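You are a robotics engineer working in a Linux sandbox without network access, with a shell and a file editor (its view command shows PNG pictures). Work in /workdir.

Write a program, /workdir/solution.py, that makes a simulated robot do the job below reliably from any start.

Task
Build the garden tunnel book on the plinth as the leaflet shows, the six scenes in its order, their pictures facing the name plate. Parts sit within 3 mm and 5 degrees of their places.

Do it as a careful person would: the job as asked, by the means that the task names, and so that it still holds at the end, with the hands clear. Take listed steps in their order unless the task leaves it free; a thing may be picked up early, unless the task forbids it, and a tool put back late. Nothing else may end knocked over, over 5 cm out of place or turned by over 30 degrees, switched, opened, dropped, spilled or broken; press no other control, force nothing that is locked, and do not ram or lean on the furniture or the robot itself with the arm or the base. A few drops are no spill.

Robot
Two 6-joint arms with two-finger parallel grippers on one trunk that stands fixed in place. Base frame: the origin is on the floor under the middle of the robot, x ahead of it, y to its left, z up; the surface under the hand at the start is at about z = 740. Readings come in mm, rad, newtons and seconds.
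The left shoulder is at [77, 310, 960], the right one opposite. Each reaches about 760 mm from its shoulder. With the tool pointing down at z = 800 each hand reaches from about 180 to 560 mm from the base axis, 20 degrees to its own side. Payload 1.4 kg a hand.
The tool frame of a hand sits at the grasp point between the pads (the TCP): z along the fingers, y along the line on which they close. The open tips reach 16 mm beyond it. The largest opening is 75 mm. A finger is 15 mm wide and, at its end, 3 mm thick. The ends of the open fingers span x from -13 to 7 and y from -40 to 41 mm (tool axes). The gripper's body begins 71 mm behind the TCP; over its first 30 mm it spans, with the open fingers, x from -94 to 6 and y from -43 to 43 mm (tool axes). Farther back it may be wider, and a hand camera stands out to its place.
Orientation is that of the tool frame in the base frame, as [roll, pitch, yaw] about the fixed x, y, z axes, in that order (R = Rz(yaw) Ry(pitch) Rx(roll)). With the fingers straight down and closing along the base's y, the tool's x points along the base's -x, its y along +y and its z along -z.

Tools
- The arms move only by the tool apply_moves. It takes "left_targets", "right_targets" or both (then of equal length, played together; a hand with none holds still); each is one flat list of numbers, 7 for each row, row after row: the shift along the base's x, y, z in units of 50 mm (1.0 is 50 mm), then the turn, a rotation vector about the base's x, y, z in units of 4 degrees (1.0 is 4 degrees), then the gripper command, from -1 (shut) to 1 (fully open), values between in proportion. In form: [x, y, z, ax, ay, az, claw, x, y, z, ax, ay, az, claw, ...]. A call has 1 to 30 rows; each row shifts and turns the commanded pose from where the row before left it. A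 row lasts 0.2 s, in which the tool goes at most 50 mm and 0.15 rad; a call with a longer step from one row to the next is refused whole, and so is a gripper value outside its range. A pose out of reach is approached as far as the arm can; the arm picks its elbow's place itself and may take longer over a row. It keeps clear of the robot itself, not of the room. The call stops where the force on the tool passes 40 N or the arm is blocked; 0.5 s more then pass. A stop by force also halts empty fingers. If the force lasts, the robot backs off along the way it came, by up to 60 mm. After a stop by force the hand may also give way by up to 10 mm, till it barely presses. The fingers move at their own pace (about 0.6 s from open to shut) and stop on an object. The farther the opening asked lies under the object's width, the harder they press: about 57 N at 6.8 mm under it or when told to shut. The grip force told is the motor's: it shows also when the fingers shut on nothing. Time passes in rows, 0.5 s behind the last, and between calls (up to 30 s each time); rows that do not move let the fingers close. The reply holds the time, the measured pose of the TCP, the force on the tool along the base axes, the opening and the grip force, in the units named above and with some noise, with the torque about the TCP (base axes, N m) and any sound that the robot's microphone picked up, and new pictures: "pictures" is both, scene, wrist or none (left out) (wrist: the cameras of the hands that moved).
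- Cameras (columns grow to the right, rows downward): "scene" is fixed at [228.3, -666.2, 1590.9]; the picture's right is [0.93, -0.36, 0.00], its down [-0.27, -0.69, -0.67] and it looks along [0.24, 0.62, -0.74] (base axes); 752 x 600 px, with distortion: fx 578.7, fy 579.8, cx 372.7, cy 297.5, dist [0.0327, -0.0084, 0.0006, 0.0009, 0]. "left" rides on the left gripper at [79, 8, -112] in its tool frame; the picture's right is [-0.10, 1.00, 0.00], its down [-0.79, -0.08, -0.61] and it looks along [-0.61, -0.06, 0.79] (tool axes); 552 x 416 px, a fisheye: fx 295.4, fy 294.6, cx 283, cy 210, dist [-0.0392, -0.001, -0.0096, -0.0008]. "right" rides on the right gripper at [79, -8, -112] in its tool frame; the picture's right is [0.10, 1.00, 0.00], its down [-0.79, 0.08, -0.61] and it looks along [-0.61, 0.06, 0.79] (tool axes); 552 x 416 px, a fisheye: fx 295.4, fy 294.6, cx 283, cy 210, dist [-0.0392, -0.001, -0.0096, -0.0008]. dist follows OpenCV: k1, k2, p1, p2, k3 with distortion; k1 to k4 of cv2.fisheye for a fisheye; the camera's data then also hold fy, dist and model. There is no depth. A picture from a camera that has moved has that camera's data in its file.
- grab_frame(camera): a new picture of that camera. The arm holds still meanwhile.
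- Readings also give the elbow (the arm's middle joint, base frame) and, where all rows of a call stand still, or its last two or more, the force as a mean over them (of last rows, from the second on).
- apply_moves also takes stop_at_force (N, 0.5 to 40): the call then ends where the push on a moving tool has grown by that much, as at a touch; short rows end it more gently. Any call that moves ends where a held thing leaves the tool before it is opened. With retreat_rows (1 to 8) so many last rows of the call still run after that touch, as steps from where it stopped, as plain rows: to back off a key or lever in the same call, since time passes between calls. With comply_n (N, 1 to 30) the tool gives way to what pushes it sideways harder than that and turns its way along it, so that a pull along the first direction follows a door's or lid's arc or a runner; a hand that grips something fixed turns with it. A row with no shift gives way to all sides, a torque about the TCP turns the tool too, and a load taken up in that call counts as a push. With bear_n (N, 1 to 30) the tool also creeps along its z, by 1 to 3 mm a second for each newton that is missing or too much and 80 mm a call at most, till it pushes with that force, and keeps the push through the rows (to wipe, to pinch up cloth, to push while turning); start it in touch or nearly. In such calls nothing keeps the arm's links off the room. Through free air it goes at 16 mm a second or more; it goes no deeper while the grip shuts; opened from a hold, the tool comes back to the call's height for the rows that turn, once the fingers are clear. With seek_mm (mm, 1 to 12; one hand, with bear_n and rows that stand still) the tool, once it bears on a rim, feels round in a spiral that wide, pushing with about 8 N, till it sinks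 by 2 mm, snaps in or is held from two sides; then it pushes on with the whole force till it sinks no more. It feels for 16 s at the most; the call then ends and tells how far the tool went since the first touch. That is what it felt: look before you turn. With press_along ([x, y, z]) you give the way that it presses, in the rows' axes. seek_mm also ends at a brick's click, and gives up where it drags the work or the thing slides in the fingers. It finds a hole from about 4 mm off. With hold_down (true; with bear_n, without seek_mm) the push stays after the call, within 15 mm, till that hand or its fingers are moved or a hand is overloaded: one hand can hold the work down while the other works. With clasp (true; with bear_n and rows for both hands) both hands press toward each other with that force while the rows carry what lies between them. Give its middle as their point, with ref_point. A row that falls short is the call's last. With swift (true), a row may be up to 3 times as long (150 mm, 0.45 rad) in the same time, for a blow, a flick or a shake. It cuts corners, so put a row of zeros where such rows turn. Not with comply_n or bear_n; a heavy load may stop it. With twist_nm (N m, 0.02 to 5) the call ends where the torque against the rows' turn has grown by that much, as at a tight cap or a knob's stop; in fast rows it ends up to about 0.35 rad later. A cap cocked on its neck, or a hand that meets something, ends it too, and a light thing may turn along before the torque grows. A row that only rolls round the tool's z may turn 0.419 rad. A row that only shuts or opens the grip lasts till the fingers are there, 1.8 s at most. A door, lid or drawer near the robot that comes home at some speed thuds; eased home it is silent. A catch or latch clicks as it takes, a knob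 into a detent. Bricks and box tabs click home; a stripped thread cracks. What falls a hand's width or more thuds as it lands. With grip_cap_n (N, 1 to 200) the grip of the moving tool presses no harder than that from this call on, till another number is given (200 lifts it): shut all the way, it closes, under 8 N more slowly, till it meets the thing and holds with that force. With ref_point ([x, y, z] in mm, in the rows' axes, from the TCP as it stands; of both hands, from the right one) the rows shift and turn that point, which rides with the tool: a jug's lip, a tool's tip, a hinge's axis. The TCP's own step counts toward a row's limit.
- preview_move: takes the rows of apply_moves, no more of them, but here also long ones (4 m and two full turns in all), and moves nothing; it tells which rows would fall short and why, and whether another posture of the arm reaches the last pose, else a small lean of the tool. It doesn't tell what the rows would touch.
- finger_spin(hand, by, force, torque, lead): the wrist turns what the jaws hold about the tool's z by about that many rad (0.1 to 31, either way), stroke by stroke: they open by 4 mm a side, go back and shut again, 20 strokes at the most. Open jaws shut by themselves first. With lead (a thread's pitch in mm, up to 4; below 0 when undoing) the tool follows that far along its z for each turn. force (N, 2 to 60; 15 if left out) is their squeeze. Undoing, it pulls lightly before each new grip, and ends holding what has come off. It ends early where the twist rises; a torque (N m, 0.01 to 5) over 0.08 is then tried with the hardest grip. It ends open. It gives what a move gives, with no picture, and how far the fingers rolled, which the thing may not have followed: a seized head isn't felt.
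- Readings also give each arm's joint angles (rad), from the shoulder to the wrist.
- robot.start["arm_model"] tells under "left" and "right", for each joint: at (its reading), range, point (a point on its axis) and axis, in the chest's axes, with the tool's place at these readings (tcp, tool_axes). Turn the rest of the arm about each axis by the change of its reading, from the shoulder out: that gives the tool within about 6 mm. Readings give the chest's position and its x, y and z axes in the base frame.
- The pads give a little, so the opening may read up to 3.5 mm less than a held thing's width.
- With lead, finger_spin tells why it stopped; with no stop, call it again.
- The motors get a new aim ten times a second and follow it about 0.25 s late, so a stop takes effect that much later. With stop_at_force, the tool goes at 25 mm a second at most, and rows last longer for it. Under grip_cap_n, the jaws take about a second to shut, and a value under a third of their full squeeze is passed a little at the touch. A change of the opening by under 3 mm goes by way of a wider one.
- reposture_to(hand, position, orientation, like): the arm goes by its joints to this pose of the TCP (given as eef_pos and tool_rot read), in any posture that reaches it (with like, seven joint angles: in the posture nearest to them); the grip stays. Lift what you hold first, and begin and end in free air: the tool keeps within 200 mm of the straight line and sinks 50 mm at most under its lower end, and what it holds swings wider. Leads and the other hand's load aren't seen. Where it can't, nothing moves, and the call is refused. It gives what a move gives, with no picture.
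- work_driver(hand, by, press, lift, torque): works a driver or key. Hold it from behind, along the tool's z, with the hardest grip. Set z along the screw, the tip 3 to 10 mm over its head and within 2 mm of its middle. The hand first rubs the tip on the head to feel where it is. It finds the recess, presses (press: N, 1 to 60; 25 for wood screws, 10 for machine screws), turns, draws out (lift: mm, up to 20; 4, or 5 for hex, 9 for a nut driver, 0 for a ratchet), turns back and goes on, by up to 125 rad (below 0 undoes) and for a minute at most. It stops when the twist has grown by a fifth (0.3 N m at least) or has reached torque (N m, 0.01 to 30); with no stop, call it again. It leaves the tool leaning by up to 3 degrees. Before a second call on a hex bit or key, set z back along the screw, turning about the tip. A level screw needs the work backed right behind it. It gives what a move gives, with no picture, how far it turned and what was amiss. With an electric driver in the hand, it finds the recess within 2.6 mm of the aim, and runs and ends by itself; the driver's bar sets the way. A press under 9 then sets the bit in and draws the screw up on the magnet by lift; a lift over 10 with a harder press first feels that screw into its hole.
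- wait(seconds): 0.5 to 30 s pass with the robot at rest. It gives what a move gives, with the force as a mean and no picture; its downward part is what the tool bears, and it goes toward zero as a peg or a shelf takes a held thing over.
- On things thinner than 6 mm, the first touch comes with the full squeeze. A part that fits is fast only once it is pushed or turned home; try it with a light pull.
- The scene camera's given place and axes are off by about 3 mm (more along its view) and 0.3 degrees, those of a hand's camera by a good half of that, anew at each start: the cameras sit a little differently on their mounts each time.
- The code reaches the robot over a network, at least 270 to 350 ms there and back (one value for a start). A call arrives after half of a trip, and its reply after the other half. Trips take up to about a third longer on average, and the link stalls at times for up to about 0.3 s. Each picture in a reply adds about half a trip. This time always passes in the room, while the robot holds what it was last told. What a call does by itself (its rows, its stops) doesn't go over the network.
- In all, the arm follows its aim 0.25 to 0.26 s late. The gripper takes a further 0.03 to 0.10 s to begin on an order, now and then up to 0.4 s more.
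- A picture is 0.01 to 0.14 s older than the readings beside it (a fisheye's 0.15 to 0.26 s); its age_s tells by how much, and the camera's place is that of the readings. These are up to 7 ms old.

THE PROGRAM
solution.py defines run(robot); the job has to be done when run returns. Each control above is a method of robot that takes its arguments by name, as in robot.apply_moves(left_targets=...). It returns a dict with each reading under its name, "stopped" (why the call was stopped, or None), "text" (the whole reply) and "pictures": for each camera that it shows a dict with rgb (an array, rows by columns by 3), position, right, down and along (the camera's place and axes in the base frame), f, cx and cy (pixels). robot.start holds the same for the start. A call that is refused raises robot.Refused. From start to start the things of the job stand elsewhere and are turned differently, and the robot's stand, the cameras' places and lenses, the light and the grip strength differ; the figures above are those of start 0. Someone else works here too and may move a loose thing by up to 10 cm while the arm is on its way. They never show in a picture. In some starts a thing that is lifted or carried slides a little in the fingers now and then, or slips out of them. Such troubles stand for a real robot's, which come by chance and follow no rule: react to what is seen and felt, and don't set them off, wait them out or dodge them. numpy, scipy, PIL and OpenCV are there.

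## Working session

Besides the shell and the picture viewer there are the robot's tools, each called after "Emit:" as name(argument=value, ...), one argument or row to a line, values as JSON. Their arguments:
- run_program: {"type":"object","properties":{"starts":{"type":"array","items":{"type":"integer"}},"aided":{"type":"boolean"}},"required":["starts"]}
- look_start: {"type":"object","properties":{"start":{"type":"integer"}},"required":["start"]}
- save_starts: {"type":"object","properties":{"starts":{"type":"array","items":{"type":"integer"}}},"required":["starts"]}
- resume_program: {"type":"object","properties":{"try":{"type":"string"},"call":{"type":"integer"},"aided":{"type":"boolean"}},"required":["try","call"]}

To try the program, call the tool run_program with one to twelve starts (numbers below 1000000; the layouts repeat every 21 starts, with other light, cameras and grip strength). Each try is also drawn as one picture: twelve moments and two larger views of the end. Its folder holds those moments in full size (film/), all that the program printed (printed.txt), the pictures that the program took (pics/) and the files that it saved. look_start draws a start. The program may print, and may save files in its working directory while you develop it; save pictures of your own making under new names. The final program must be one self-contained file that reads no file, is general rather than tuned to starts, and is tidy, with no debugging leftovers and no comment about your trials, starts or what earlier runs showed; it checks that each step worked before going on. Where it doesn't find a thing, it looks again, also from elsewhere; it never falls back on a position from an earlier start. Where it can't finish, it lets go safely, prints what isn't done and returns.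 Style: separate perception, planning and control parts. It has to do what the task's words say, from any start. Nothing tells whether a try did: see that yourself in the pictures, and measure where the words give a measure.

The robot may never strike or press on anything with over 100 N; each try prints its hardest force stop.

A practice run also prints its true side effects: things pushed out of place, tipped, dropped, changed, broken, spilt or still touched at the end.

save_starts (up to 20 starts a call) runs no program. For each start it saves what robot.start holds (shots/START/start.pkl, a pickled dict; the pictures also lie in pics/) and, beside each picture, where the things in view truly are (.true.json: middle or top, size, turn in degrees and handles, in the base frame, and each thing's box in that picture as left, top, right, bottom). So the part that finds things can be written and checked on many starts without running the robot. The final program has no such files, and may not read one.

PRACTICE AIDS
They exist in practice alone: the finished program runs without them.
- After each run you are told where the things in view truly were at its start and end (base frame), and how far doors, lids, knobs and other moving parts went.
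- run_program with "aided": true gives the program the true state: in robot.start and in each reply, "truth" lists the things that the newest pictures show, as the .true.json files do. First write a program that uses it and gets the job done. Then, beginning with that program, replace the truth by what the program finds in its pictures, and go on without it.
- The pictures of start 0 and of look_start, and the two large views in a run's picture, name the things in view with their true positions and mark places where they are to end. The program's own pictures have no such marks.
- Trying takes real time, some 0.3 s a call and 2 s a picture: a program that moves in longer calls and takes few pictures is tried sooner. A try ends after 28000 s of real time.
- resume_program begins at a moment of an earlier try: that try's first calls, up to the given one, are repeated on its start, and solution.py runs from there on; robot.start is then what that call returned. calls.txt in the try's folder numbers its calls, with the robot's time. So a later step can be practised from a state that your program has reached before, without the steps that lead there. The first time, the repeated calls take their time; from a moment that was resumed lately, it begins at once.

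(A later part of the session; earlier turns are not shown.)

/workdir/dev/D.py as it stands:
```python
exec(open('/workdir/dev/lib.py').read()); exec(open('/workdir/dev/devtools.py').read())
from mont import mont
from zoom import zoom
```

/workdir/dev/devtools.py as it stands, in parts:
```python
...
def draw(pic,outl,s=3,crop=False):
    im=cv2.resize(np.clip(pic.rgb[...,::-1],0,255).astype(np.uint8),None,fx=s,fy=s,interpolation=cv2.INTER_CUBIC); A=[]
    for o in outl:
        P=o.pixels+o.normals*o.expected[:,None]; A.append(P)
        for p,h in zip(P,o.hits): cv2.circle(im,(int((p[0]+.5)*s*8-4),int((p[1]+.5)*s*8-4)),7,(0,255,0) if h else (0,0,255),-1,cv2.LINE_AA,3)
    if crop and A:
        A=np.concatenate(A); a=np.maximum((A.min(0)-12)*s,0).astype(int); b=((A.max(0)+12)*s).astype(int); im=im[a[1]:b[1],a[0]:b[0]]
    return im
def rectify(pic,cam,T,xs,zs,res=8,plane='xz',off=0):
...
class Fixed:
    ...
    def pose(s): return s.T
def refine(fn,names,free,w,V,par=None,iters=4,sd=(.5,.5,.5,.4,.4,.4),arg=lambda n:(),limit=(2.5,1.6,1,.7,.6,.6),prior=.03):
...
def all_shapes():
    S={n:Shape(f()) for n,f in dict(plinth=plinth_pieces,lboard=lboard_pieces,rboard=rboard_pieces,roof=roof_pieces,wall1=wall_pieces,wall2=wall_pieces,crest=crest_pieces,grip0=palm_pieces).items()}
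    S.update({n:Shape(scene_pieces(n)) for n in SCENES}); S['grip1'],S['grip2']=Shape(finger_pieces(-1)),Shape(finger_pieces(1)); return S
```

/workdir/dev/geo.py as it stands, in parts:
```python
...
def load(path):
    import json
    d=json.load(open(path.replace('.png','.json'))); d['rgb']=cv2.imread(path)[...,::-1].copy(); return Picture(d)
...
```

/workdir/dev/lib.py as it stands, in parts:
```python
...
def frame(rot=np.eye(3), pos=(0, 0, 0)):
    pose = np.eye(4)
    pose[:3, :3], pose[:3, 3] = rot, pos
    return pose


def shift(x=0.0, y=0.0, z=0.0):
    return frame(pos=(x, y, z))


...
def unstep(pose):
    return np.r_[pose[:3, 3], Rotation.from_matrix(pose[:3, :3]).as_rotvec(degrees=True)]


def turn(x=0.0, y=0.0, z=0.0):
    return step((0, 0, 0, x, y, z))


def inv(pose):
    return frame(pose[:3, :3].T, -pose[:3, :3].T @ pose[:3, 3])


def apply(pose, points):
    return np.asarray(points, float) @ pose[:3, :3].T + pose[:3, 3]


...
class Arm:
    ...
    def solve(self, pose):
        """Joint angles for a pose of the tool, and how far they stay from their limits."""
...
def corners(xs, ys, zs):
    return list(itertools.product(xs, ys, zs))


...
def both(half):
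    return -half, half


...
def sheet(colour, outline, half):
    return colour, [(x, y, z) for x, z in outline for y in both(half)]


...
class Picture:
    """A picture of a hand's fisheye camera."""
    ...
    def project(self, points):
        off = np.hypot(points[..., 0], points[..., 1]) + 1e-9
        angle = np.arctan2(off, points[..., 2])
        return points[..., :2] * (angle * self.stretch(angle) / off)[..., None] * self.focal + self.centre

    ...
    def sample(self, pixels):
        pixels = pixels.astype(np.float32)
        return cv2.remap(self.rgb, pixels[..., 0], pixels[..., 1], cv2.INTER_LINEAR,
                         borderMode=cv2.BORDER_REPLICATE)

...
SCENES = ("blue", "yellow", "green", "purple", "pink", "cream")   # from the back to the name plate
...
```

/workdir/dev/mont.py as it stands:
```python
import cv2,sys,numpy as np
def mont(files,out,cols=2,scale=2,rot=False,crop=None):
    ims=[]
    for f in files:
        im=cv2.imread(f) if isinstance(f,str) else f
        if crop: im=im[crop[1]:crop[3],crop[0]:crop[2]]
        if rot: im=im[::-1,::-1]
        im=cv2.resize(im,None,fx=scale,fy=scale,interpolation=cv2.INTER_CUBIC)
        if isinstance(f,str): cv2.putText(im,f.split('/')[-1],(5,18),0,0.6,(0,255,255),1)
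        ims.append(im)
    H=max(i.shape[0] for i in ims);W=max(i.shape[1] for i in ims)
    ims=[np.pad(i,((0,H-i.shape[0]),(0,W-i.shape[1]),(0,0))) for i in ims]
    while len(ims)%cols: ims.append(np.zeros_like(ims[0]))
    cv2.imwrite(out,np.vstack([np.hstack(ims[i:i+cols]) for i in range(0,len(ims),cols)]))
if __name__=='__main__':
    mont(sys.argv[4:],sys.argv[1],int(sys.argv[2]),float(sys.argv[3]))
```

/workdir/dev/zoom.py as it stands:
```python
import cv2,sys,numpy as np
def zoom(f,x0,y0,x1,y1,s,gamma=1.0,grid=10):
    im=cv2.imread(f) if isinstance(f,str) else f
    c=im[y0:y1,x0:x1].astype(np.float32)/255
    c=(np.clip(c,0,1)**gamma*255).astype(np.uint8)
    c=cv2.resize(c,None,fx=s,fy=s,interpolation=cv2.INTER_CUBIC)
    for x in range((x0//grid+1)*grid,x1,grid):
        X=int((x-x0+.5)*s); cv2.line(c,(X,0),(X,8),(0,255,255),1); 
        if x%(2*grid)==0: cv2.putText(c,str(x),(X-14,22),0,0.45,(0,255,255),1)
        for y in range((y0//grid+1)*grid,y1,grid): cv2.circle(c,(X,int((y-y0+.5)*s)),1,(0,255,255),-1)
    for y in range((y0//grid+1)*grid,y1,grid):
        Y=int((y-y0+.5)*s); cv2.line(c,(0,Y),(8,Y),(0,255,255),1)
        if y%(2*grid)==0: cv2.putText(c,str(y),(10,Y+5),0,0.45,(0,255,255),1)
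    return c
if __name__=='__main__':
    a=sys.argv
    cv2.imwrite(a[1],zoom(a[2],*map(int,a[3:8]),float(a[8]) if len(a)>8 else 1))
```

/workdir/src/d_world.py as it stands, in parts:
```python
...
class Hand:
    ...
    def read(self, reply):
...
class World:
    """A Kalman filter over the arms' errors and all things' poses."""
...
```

View /workdir/dev/v/a.png

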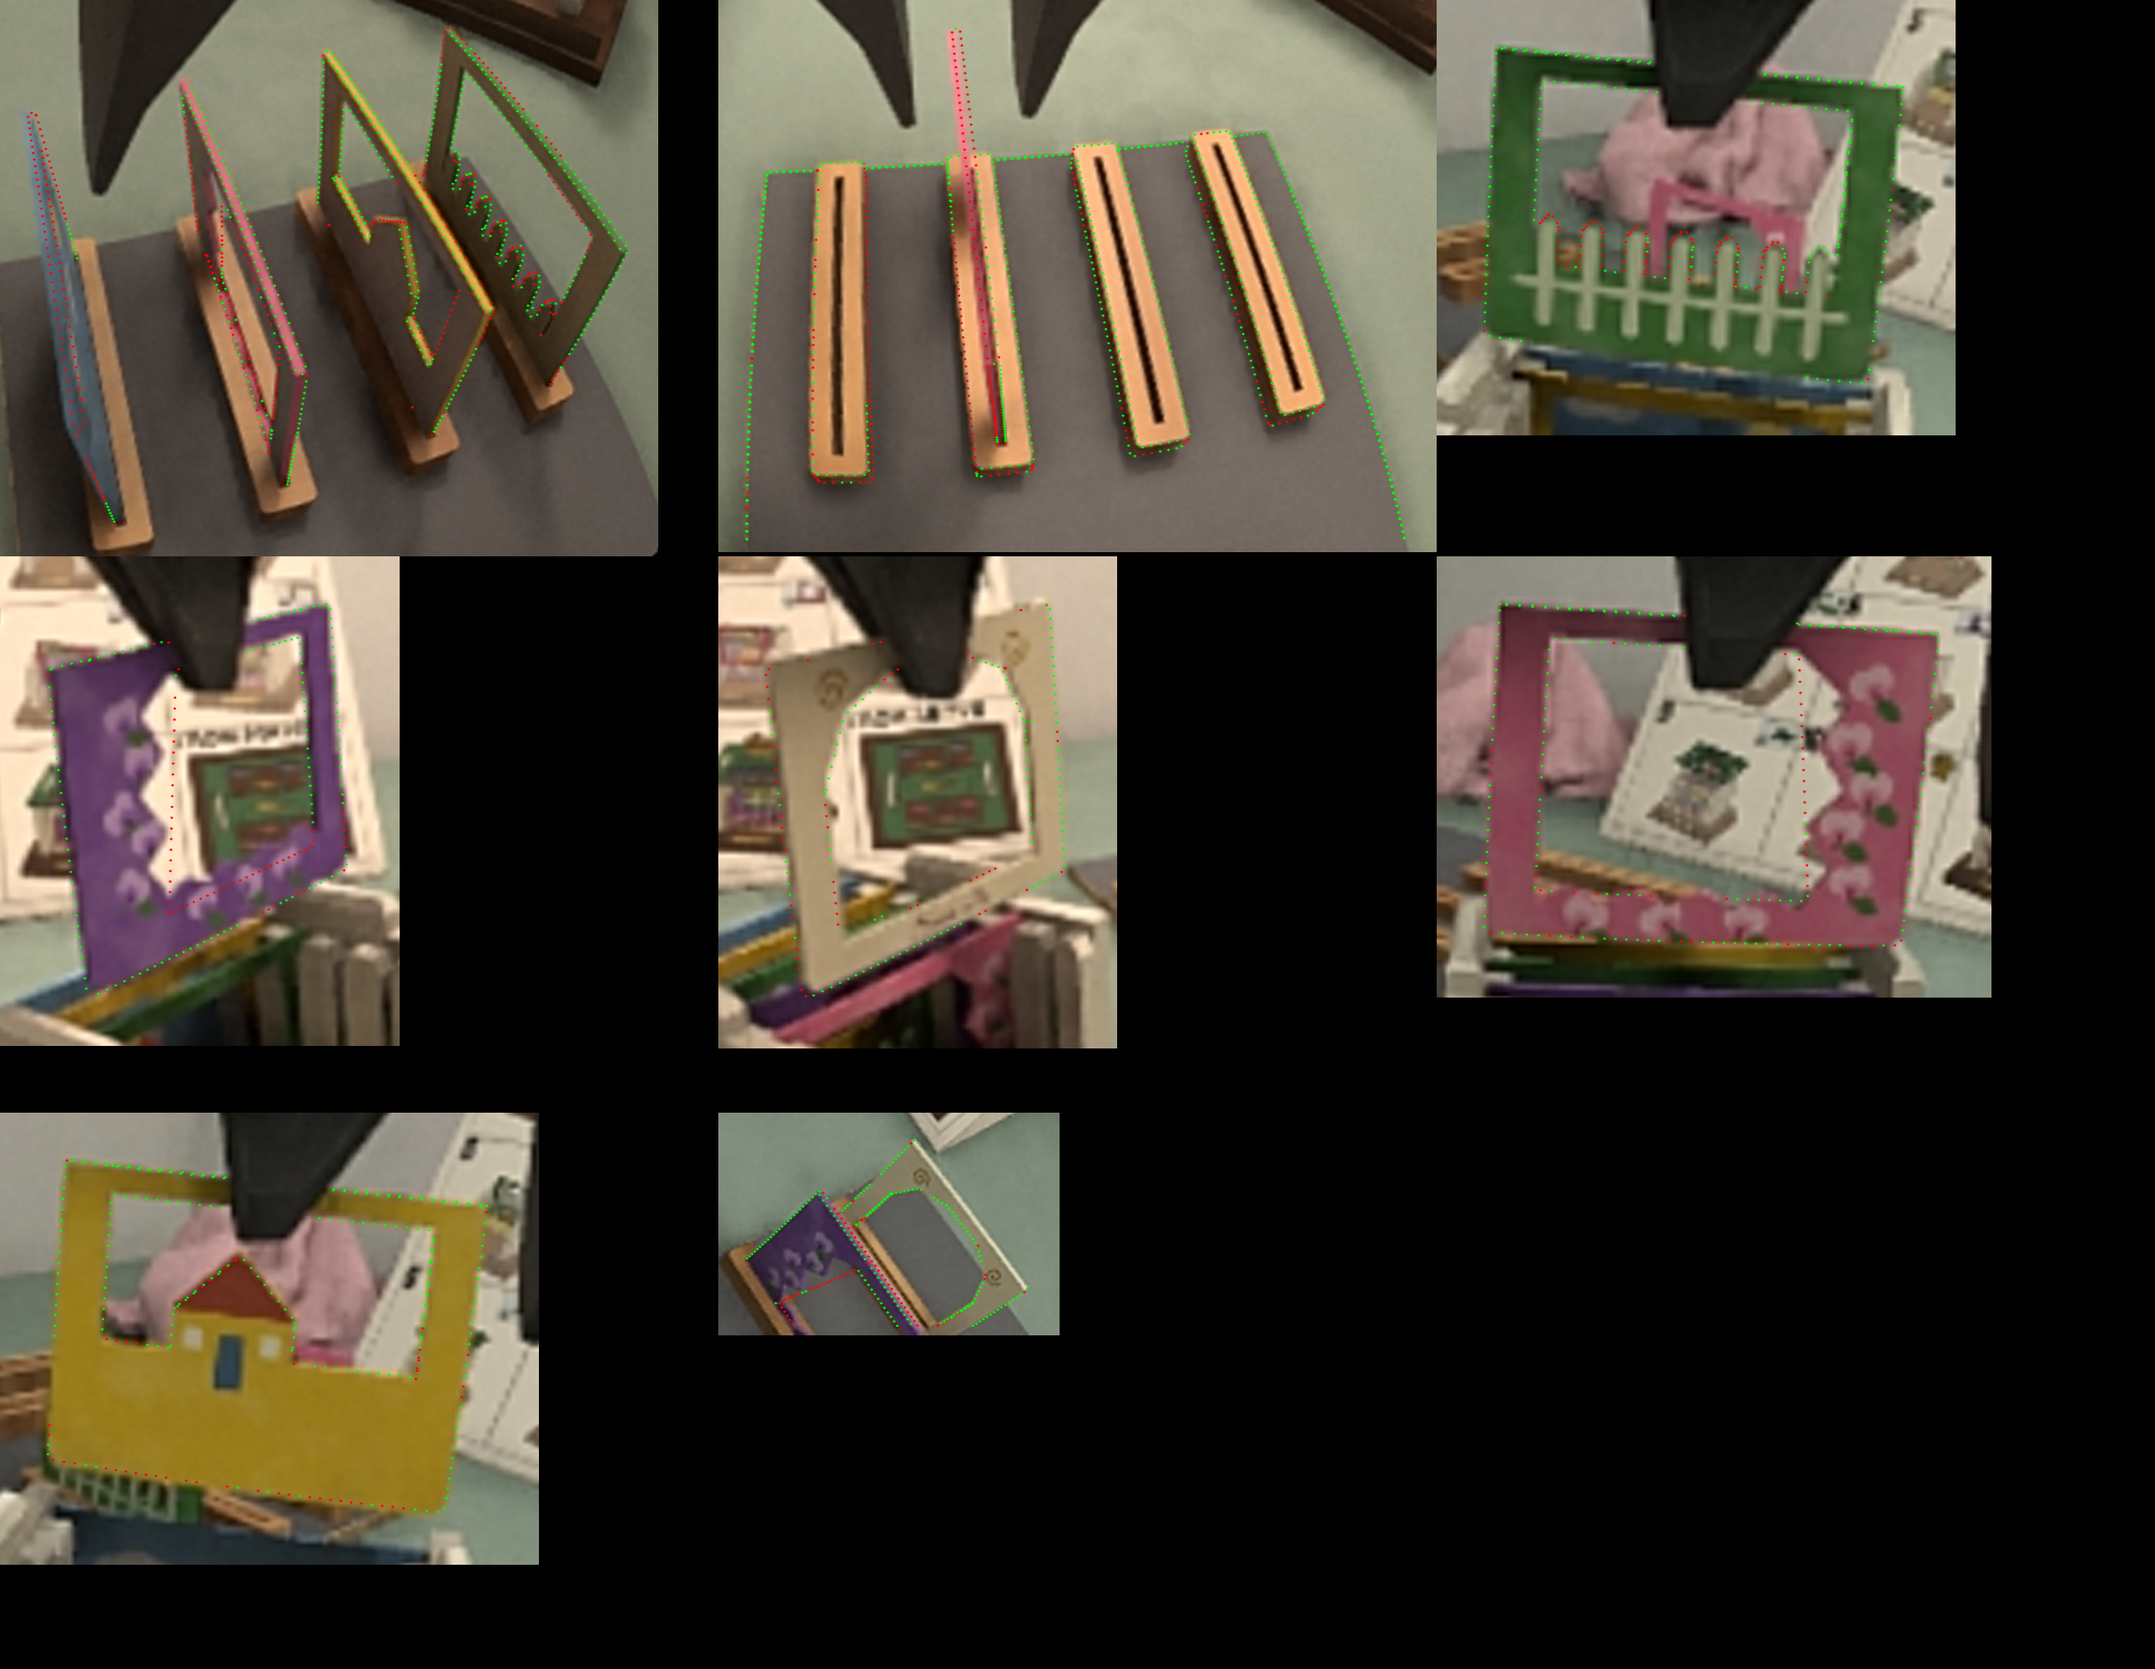

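```bash
cd /workdir/dev; cat > t8.py <<'E'
from D import *
LL=[pickle.load(open('/workdir/runs/%s/log.pkl'%r,'rb')) for r in ('009_start10','010_start10','011_start10')]
L=LL[0]+LL[1][1:58]+LL[2][1:]
w=World(L[0][1])
for side in ('left',):
    H=w.hands[side]; H.read(L[0][1]); cmd=H.reading.copy(); qc0=q0=H.arm.solve(cmd)[0]; n=0
    for t,r in L[1:]:
        rows=r['kw'].get(side+'_targets')
        if rows is None: continue
        for x in np.reshape(rows,(-1,7)):
            qp=H.arm.solve(cmd)[0]; cmd=frame(turn(*x[3:6]*4)[:3,:3]@cmd[:3,:3],cmd[:3,3]+x[:3]*50)
            if np.abs(x[:6]).max()>0: last=H.arm.solve(cmd)[0]-qp
        H.read(r); qc=H.arm.solve(cmd)[0]; q=H.arm.solve(H.reading)[0]; n+=1
        if n<62: print(t[:9].ljust(9),'%2d'%(len(rows)//7),'cmd',np.array2string(np.degrees(qc-qc0),precision=1,formatter={'float':'{:6.1f}'.format}),'err',np.array2string(np.degrees(q-qc),formatter={'float':'{:5.2f}'.format}),(H.reading[:3,3]-cmd[:3,3]).round(1))
        qc0,q0=qc,q
E
python t8.py
```

```text
           8 cmd [  33.0    7.3    2.4  -30.9    0.6   37.0] err [-0.12  0.40 -0.70  0.47 -0.14 -0.33] [1.4 0.6 0.8]
          11 cmd [  -3.9   29.9  -50.3   37.6   -5.7  -63.2] err [ 0.21 -0.14  0.11 -0.19  0.34  0.42] [ 0.2 -0.8  0.7]
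          10 cmd [  38.1  -18.2   29.4  -17.3   -1.4   28.0] err [ 0.14  0.58 -0.59  0.41  0.23 -0.26] [ 0.7 -0.6 -1. ]
          13 cmd [ -67.5  -19.5   19.0   10.6    6.2   -1.6] err [ 0.09 -0.19  0.42 -0.32 -0.15  0.03] [-0.  -1.  -1.1]
pick_wall 10 cmd [  27.4   45.0  -49.1   -7.0   -1.0   32.4] err [-0.10  0.69 -0.46 -0.15  0.15 -0.54] [ 1.6  1.8 -3.4]
pick_wall  2 cmd [   0.2   -1.1    3.9   -3.2   -0.1    0.6] err [ 0.02  0.69 -0.46  0.19  0.27 -0.67] [ 0.2  1.2 -3.5]
pick_wall  4 cmd [  -0.1    1.2    6.0   -7.6   -0.1    0.1] err [-0.01  0.31 -0.79  0.59  0.09 -0.43] [0.8 0.7 0.9]
pick_wall  2 cmd [   0.1    0.5    0.1   -0.4    0.2   -0.2] err [-0.05  0.12 -0.28  0.24 -0.10 -0.32] [0.1 0.4 0.3]
pick_wall  2 cmd [   0.0    0.0    0.0    0.0    0.0    0.0] err [-0.06  0.20 -0.26  0.20 -0.10 -0.32] [-0.   0.4 -0.4]
pick_wall  2 cmd [  -0.0   -0.5   -1.4    1.9    0.0   -0.0] err [ 0.01  0.35 -0.01 -0.08 -0.04 -0.26] [-0.3 -0.  -2.7]
pick_wall  2 cmd [   0.0   -0.5   -1.9    2.4   -0.0    0.0] err [-0.02  0.28  0.31 -0.34 -0.04 -0.28] [-0.6  0.2 -3.6]
place_wal 18 cmd [  46.1  -30.9   46.7   -8.2   10.7   80.9] err [-0.12 -0.12 -0.28  0.28 -0.36 -0.36] [ 0.1 -0.5  1.9]
place_wal  5 cmd [  -0.2    1.1    1.4   -2.1    0.1   -0.0] err [ 0.01 -0.34  0.12  0.02 -0.21 -0.13] [-0.7 -0.3  1.5]
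place_wal  2 cmd [  -0.2    0.5    0.1   -0.6   -0.2   -0.3] err [ 0.08 -0.14 -0.12  0.33 -0.07  0.08] [-0.8 -0.3  1.3]
place_wal  6 cmd [  -0.1    1.4    1.8   -3.4   -0.1   -0.3] err [ 0.12 -0.05 -0.40  0.69  0.07  0.34] [-0.4 -0.4  1.8]
place_wal  2 cmd [  -0.1    0.0    0.4   -0.7   -0.2   -0.4] err [ 0.30  0.13 -0.69  0.98  0.27  0.56] [-0.5 -1.   1.8]
place_wal  2 cmd [   0.0    0.0    0.0    0.0    0.0    0.0] err [ 0.07  0.07 -0.33  0.41 -0.01  0.06] [-0.1 -0.5  0.9]
place_wal  3 cmd [   0.0   -5.1   -7.9   13.0   -0.0    0.0] err [-0.07  0.30 -0.40  0.44  0.01 -0.03] [ 0.3  0.3 -0. ]
pick_wall 13 cmd [ -52.2   34.6  -51.6    9.7  -11.5  -86.8] err [ 0.03 -0.10 -0.03  0.16  0.33  0.23] [-0.6  0.4  0.9]
pick_wall  2 cmd [   0.1    0.3    2.4   -2.8    0.0   -0.1] err [ 0.09  0.05 -0.76  0.86  0.29  0.32] [-0.4 -0.2  2.9]
pick_wall  4 cmd [  -0.1    1.1    6.8   -7.9    0.0   -0.1] err [ 0.04 -0.71  0.64 -0.16  0.11  0.20] [-1.  -0.3  2.9]
pick_wall  2 cmd [   0.0    0.0    0.0    0.0    0.0    0.0] err [ 0.07 -0.64  0.74 -0.34  0.20  0.12] [-0.9 -0.2  1.9]
pick_wall  2 cmd [  -0.0   -0.5   -1.4    1.9   -0.0   -0.0] err [ 0.05 -0.14  0.87 -0.74  0.22  0.10] [-0.8 -0.  -2.7]
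pick_wall  2 cmd [   0.0   -0.5   -1.9    2.4    0.0    0.0] err [ 0.07 -0.59  1.74 -1.17  0.21  0.06] [-2.2 -0.4 -3. ]
place_wal 30 cmd [  57.9  -11.5   16.5    6.0   -8.7  -87.5] err [ 0.30 -0.27  0.08 -0.08  0.20  0.60] [-1.2 -1.1  1.7]
place_wal  1 cmd [   0.0    0.0    0.0    0.0    0.0    0.0] err [ 0.28 -0.31  0.14 -0.10  0.20  0.59] [-1.2 -0.9  1.7]
place_wal  4 cmd [  -0.1    0.6    1.7   -1.9   -0.5   -0.3] err [ 0.16  0.01 -0.34  0.39  0.17  0.29] [-0.6 -0.4  1.4]
place_wal  2 cmd [  -0.0   -0.1    1.0   -1.2    0.1    0.4] err [ 0.20 -0.05  0.45 -0.38  0.07 -0.13] [-1.3 -0.5 -1.5]
place_wal  5 cmd [  -0.0    0.9    1.0   -2.0    0.1    0.4] err [ 0.21 -0.10 -0.50  0.85  0.09 -0.10] [-1.4 -0.5  2.8]
place_wal  2 cmd [  -0.0    0.2    1.0   -1.4   -0.0    0.0] err [ 0.22  0.11 -0.85  1.08  0.12 -0.14] [-1.  -0.9  2.7]
place_wal  2 cmd [   0.0    0.0    0.0    0.0    0.0    0.0] err [ 0.19  0.01 -0.53  0.33  0.11 -0.01] [ 0.2 -1.9  2.1]
place_wal  3 cmd [   0.0   -2.9   -9.1   11.9   -0.0    0.0] err [ 0.13  0.63 -0.76  0.35  0.18 -0.04] [ 0.6 -1.3 -1.3]
pick_blue 12 cmd [ -38.8   24.7  -36.0   -0.4   -3.0   16.2] err [-0.08  0.55 -1.24  0.79  0.19 -0.59] [1.  1.3 0.7]
pick_blue  2 cmd [   0.4    0.2    2.6   -2.7   -0.1    0.5] err [-0.03  0.15 -0.59  0.35  0.29 -0.24] [0.9 1.  1.4]
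pick_blue  3 cmd [  -0.1    2.4    0.9   -2.0   -0.1   -0.3] err [ 0.10  0.22 -1.07  0.72  0.23  0.04] [ 0.8 -0.4  2.9]
pick_blue  2 cmd [  -0.1    0.0    0.5   -0.4    0.1   -0.3] err [ 0.07  0.57 -1.72  1.00  0.13 -0.08] [ 1.7 -0.6  2.8]
pick_blue  2 cmd [   0.0    0.0    0.0    0.0    0.0    0.0] err [ 0.06  0.22 -0.44  1.16 -0.03  0.12] [-3.7 -0.1 -0.5]
pick_blue  2 cmd [  -0.0    0.3   -2.8    2.5   -0.0   -0.0] err [ 0.08 -0.35  0.64  0.06 -0.05  0.20] [-2.4 -0.6 -0.1]
pick_blue  2 cmd [   0.0    0.4   -3.5    3.1   -0.0    0.0] err [ 0.12 -0.71  0.81 -0.63 -0.10  0.10] [ 0.6 -1.6  2.9]
pick_blue  2 cmd [   0.0    0.0    0.0    0.0    0.0    0.0] err [ 0.09 -0.75  1.84 -0.95  0.01  0.20] [-1.9 -0.6 -1.7]
place_blu 13 cmd [  30.5  -43.6   55.5  -17.4   10.4   65.4] err [ 0.18  0.10 -0.08  0.32 -0.21 -0.37] [-1.8 -0.6 -0.4]
place_blu  4 cmd [   0.0   -0.0    2.0   -2.3    0.1    1.1] err [ 0.09  0.01 -0.11  0.17 -0.12 -0.13] [-0.7 -0.5  0.4]
place_blu  3 cmd [   0.0    0.2    0.8   -0.6   -0.1   -0.2] err [ 0.13 -0.25  0.27 -0.05  0.04  0.03] [-1.2  0.   0.4]
place_blu  6 cmd [   0.0    0.8    2.0   -2.9   -0.2   -0.2] err [ 0.21 -0.21 -0.12  0.29  0.22  0.07] [-0.9 -0.4  1.8]
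place_blu 10 cmd [   0.0    4.7    8.7  -13.3   -0.2    0.1] err [ 0.15 -0.45  0.07  0.20  0.43  0.13] [-0.2  0.3  2.5]
place_blu  2 cmd [   0.0    0.0    0.0    0.0    0.0    0.0] err [ 0.07  0.17 -0.79  0.75  0.32 -0.01] [ 1.3 -0.5  2. ]
place_blu  3 cmd [   0.0   -3.7   -6.0    9.8    0.0    0.0] err [ 0.03  0.25 -0.38  0.54  0.37  0.04] [ 0.1  1.  -0.2]
pick_yell  9 cmd [ -27.6   27.0  -39.7   28.7   -7.3  -63.0] err [ 0.13 -0.52  0.21  0.21  0.21  0.28] [-1.3 -0.2  3.2]
pick_yell  2 cmd [  -0.1    0.7    2.1   -2.9    0.3   -0.3] err [ 0.16 -0.36 -0.06  0.57 -0.02  0.34] [-2.  -1.   3.2]
pick_yell  3 cmd [  -0.0    0.9    3.8   -5.0    0.2   -0.1] err [ 0.15 -0.56  0.19  0.33 -0.14  0.11] [-1.5 -1.4  3.7]
pick_yell  2 cmd [  -0.1    0.2   -0.2    0.1    0.3    0.3] err [ 0.16 -0.62  0.72 -0.17 -0.18 -0.04] [-1.8 -1.5  1.9]
pick_yell  2 cmd [   0.0    0.0    0.0    0.0    0.0    0.0] err [ 0.17 -0.55  0.37  0.02 -0.03 -0.01] [-1.  -1.3  2.8]
pick_yell  3 cmd [  -0.0   -0.4   -1.6    2.0    0.0   -0.0] err [ 0.19 -0.23  0.29 -0.10  0.04  0.11] [-0.9 -1.4  0.6]
pick_yell  2 cmd [   0.0   -0.5   -1.8    2.3    0.0    0.0] err [ 0.10 -0.19  0.86 -0.55 -0.08  0.05] [-1.6 -0.8 -2.2]
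place_yel 12 cmd [  30.1  -25.5   22.2   -7.5    8.0   64.8] err [-0.05  0.94 -1.66  1.19 -0.19 -0.42] [ 1.6 -1.3  1.1]
place_yel  4 cmd [   0.7   -1.5    4.5   -4.0    0.7    0.7] err [ 0.09  0.45 -0.83  0.72  0.06 -0.14] [ 0.2 -0.7  0.7]
place_yel  2 cmd [   0.1    0.5   -0.1   -0.3   -0.1   -0.2] err [ 0.05  0.20 -0.80  0.87  0.07  0.15] [-0.2 -0.1  2.1]
place_yel  7 cmd [   0.1    0.8    2.6   -3.3    0.1   -0.2] err [ 0.18 -0.46  0.37 -0.19  0.13  0.31] [-1.3 -0.4  1.4]
place_yel  9 cmd [  -0.1    4.7    7.8  -11.9   -0.1   -0.0] err [ 0.14 -0.42  0.08  0.05  0.28  0.21] [-0.1 -0.4  2.4]
place_yel  2 cmd [   0.0    0.0    0.0    0.0    0.0    0.0] err [ 0.19 -0.29  0.12 -0.07  0.29  0.25] [-0.3 -0.6  1.4]
place_yel  3 cmd [   0.0   -3.3   -6.4    9.7   -0.0    0.0] err [ 0.09 -0.08  0.23  0.03  0.22  0.15] [-1.   0.8 -0.5]
```

```bash
cd /workdir/dev; cat > t8.py <<'E'
from D import *
LL=[pickle.load(open('/workdir/runs/%s/log.pkl'%r,'rb')) for r in ('009_start10','010_start10','011_start10')]
L=LL[0]+LL[1][1:58]+LL[2][1:]
w=World(L[0][1]); E=[]
for i,(t,r) in enumerate(L[1:],1):
    for s,p in (r.get('pictures') or {}).items():
        H=w.hands[s]; H.read(r); e=unstep(inv(H.reading)@Picture(p).pose@inv(H.camera.anchor)); E.append(np.r_[np.linalg.norm(e[:3]),np.linalg.norm(e[3:]),s+'_targets' in L[i-1][1]['kw'],p['age_s']])
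E=np.array(E)
for k in (0,1): print(k,np.percentile(E[E[:,2]==k],[10,50,90,100],axis=0))
print(p.keys(), L[-1][1].keys())
E
python t8.py
```

```text
0 [[0.37 0.06 0.   0.2 ]
 [0.81 0.12 0.   0.22]
 [1.35 0.18 0.   0.23]
 [1.93 0.24 0.   0.24]]
1 [[0.25 0.08 1.   0.2 ]
 [0.96 0.12 1.   0.21]
 [1.36 0.18 1.   0.23]
 [1.42 0.19 1.   0.24]]
dict_keys(['position', 'right', 'down', 'along', 'f', 'cx', 'cy', 'fy', 'dist', 'model', 'age_s', 'rgb']) dict_keys(['stopped', 'text', 'time_s', 'left_eef_pos', 'left_tool_rot', 'left_ft_force', 'left_wrist_torque', 'left_opening', 'left_gripper_force', 'left_joint angles', 'left_elbow', 'right_eef_pos', 'right_tool_rot', 'right_ft_force', 'right_wrist_torque', 'right_opening', 'right_gripper_force', 'right_joint angles', 'right_elbow', "right joints allow a turn about the tool's z of", 'chest position', 'chest axes', 'head pan, tilt', 'truth', 'pictures', 'call', 'kw', 'n'])
```

```bash
cd /workdir/dev; cat > t8.py <<'E'
from D import *
LL=[pickle.load(open('/workdir/runs/%s/log.pkl'%r,'rb')) for r in ('009_start10','010_start10','011_start10')]
L=LL[0]+LL[1][1:58]+LL[2][1:]
w=World(L[0][1]); E=[]
for i,(t,r) in enumerate(L[1:85],1):
    for s,p in (r.get('pictures') or {}).items():
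        H=w.hands[s]; H.read(r); e=unstep(inv(H.reading)@Picture(p).pose@inv(H.camera.anchor)); print(i,t,s,e,r[s+'_eef_pos'],r[s+'_tool_rot'],np.array(p['position']),np.array(p['along'])*1000,r[s+'_joint angles'])
print(p['position'],p['along'])
E
python t8.py | grep right | cut -c1-230
```

```text
9  right [ 0.12 -0.12 -0.05 -0.04  0.01 -0.06] [411.5, -265.1, 913.3] [3.131, 0.303, 3.138] [ 303.1 -274.   996.9] [ 817.8   66.1 -571.8] [0.096, 0.223, 0.0, 1.834, 0.78, 1.59, 0.094]
11  right [ 0.59 -0.39 -0.14 -0.06  0.14 -0.  ] [496.1, -326.9, 934.3] [3.103, 0.077, -2.117] [ 461.7 -407.9 1040. ] [ 268.7  616.9 -739.8] [-0.009, 0.789, 0.0, 0.899, 1.45, 1.485, -1.035]
13  right [ 0.94 -0.26  0.04 -0.1   0.07 -0.04] [374.6, -81.9, 930.0] [3.102, 0.15, -1.922] [ 353.9 -175.5 1028.7] [ 160.7  707.6 -688.1] [0.62, 0.483, 0.0, 1.403, 1.154, 1.452, -0.599]
15 drag right [0.19 0.04 0.06 0.06 0.03 0.07] [423.6, -55.4, 797.4] [-3.137, -0.045, 3.081] [349.9 -58.  913. ] [ 575.6   19.5 -817.6] [0.529, 0.991, 0.0, 1.096, 1.094, 1.55, 0.59]
23 drag right [ 0.57 -0.    0.1   0.03  0.14  0.07] [360.1, -52.5, 829.0] [3.112, -0.038, -2.438] [ 310.5 -109.   943.9] [ 387.5  436.  -812.4] [0.681, 0.77, 0.0, 1.374, 1.038, 1.543, -0.023]
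36 place_wall1 right [ 0.99 -0.21  0.26 -0.11  0.14 -0.01] [331.3, -90.9, 876.8] [3.077, 0.786, -1.456] [ 362.1 -222.9  899.5] [-224.2  966.4 -125.5] [0.405, 0.23, 0.0, 2.072, 0.644, 0.803, -1.23]
39 place_wall1 right [ 0.98 -0.21  0.26 -0.18  0.08  0.03] [331.4, -90.9, 876.8] [3.079, 0.785, -1.455] [ 362.2 -222.9  899.5] [-224.2  966.4 -125.4] [0.405, 0.232, 0.0, 2.072, 0.644, 0.803, -1.23]
42 place_wall1 right [ 0.9  -0.22  0.32 -0.14  0.07  0.07] [331.4, -90.9, 876.8] [3.079, 0.785, -1.454] [ 362.2 -222.8  899.5] [-224.2  966.4 -125.4] [0.405, 0.232, 0.0, 2.072, 0.644, 0.803, -1.23]
45 place_wall1 right [ 0.9  -0.22  0.32 -0.14  0.07  0.07] [331.4, -90.9, 876.8] [3.079, 0.785, -1.454] [ 362.2 -222.8  899.5] [-224.2  966.4 -125.3] [0.403, 0.232, 0.0, 2.072, 0.644, 0.803, -1.23]
48 place_wall1 right [ 1.03 -0.2   0.31 -0.14  0.06  0.06] [331.4, -90.8, 876.8] [3.079, 0.785, -1.454] [ 362.2 -222.8  899.4] [-224.3  966.4 -125.2] [0.403, 0.232, 0.0, 2.072, 0.644, 0.803, -1.23]
52 place_wall1 right [ 1.02 -0.2   0.3  -0.03  0.11  0.07] [331.4, -90.8, 876.8] [3.077, 0.786, -1.454] [ 362.2 -222.8  899.4] [-224.3  966.4 -125.1] [0.403, 0.232, 0.0, 2.072, 0.644, 0.803, -1.23]
65 place_wall2 right [ 0.95 -0.11  0.17 -0.1   0.16  0.02] [399.2, -196.6, 886.8] [3.073, 0.8, -1.454] [ 430.6 -328.8  907.7] [-229.1  967.  -111.6] [0.047, 0.463, 0.0, 1.71, 1.138, 0.784, -1.74]
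68 place_wall2 right [ 0.93 -0.09  0.16 -0.06  0.09  0.03] [399.2, -196.6, 886.7] [3.072, 0.799, -1.454] [ 430.6 -328.8  907.6] [-229.2  967.  -111.4] [0.047, 0.463, 0.0, 1.71, 1.138, 0.782, -1.74]
71 place_wall2 right [ 0.92 -0.19  0.13 -0.07  0.08  0.03] [399.1, -196.6, 886.6] [3.072, 0.799, -1.454] [ 430.6 -328.8  907.5] [-229.2  967.  -111.3] [0.047, 0.463, 0.0, 1.71, 1.138, 0.782, -1.74]
74 place_wall2 right [ 0.97 -0.08  0.21 -0.08  0.08  0.04] [399.1, -196.6, 886.6] [3.072, 0.799, -1.454] [ 430.5 -328.8  907.4] [-229.3  967.  -111.2] [0.047, 0.463, 0.0, 1.71, 1.138, 0.782, -1.74]
77 place_wall2 right [ 0.87  0.13  0.16 -0.09  0.07  0.04] [399.3, -196.6, 886.5] [3.072, 0.799, -1.454] [ 430.5 -328.8  907.4] [-229.3  967.  -111.1] [0.047, 0.463, 0.0, 1.71, 1.138, 0.782, -1.74]
81 place_wall2 right [ 0.94  0.04  0.2  -0.03  0.23  0.06] [399.2, -196.6, 886.5] [3.071, 0.802, -1.454] [ 430.5 -328.8  907.3] [-229.4  967.  -110.9] [0.047, 0.464, 0.0, 1.71, 1.138, 0.782, -1.74]
```

```bash
cd /workdir/dev; cat > t7.py <<'E'
from D import *
V=pickle.load(open('views10.pkl','rb')); ims=[]
for n in ('purple','pink','green','cream'):
    v=[v for v in V if v['tag']=='place_'+n and v['held'].get(n)!=v['side']][0]
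    ims.append(rectify(Picture(v['data']),v['cam'],v['poses'][n],(-54,54),(-5,79),8,'xz',-1.1))
mont(ims,'v/a.png',2,1)
S=all_shapes()
def crest(a=15,c=1.5,zc=2,zs=18,b=23,zb=27,d=17.5,zd=41,H=46,t=2,tc=1.2):
    return [("gold",corners(both(a),both(t),(zc,zs))+corners(both(a-c),both(tc),(0,))),sheet("gold",[(k*x,z) for k in (-1,1) for x,z in ((a,zs),(b,zb),(d,zd))]+[(0,H)],t)]
class W: things={n:type('B',(),dict(shape=s)) for n,s in S.items()}
VV=[]
for v in V:
    if v['tag'] in('place_crest','pick_crest'):
        p=dict(v['poses'],**v['grip'])
        if 'crest' not in v['held'] and v['tag']=='place_crest': p['crest']=p['crest']@shift(z=-3)
        VV.append(dict(v,pic=Picture(v['data']),poses=p,shapes={k:S['grip'+k[-1]] for k in v['grip']}))
par,out=refine(crest,['crest'],['a','c','zs','b','zb','d','zd','H','t'],W,VV,iters=6,sd=(1,.5,1,.5,1,.5))
mont([draw(v['pic'],[o],7,True)[::-1,::-1] for v,o in out],'v/b.png',5,1)
for n in SCENES:
    for v in V:
        if v['tag']=='pick_blue' and n!='purple' and n!='cream':
            pic=Picture(v['data']); P=apply(inv(v['cam'])@v['poses'][n],[[[x,1.1,z] for x in (-43,43) for z in (20,30,40,50,60)]]); T=apply(inv(v['cam']),[[[400,100,740],[420,60,740]]]); print(n,np.median(pic.sample(pic.project(P))[0],0),pic.sample(pic.project(T))[0]); break
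E
python t7.py
```

```text
crest score 0.566 a=14.69(0.34), c=2.75(2.64), zs=17.47(1.02), b=23.54(0.49), zb=26.51(0.77), d=17.29(0.79), zd=41.47(0.85), H=47.44(1.61), t=2.05(0.11)
blue [74.08 86.87 90.19] [[ 83.31  69.75  46.23]
 [128.77 130.64 107.77]]
yellow [72.8  55.06 43.91] [[ 83.31  69.75  46.23]
 [128.77 130.64 107.77]]
green [74.92 59.1  39.09] [[ 83.31  69.75  46.23]
 [128.77 130.64 107.77]]
pink [72.74 60.25 49.71] [[ 83.31  69.75  46.23]
 [128.77 130.64 107.77]]
```

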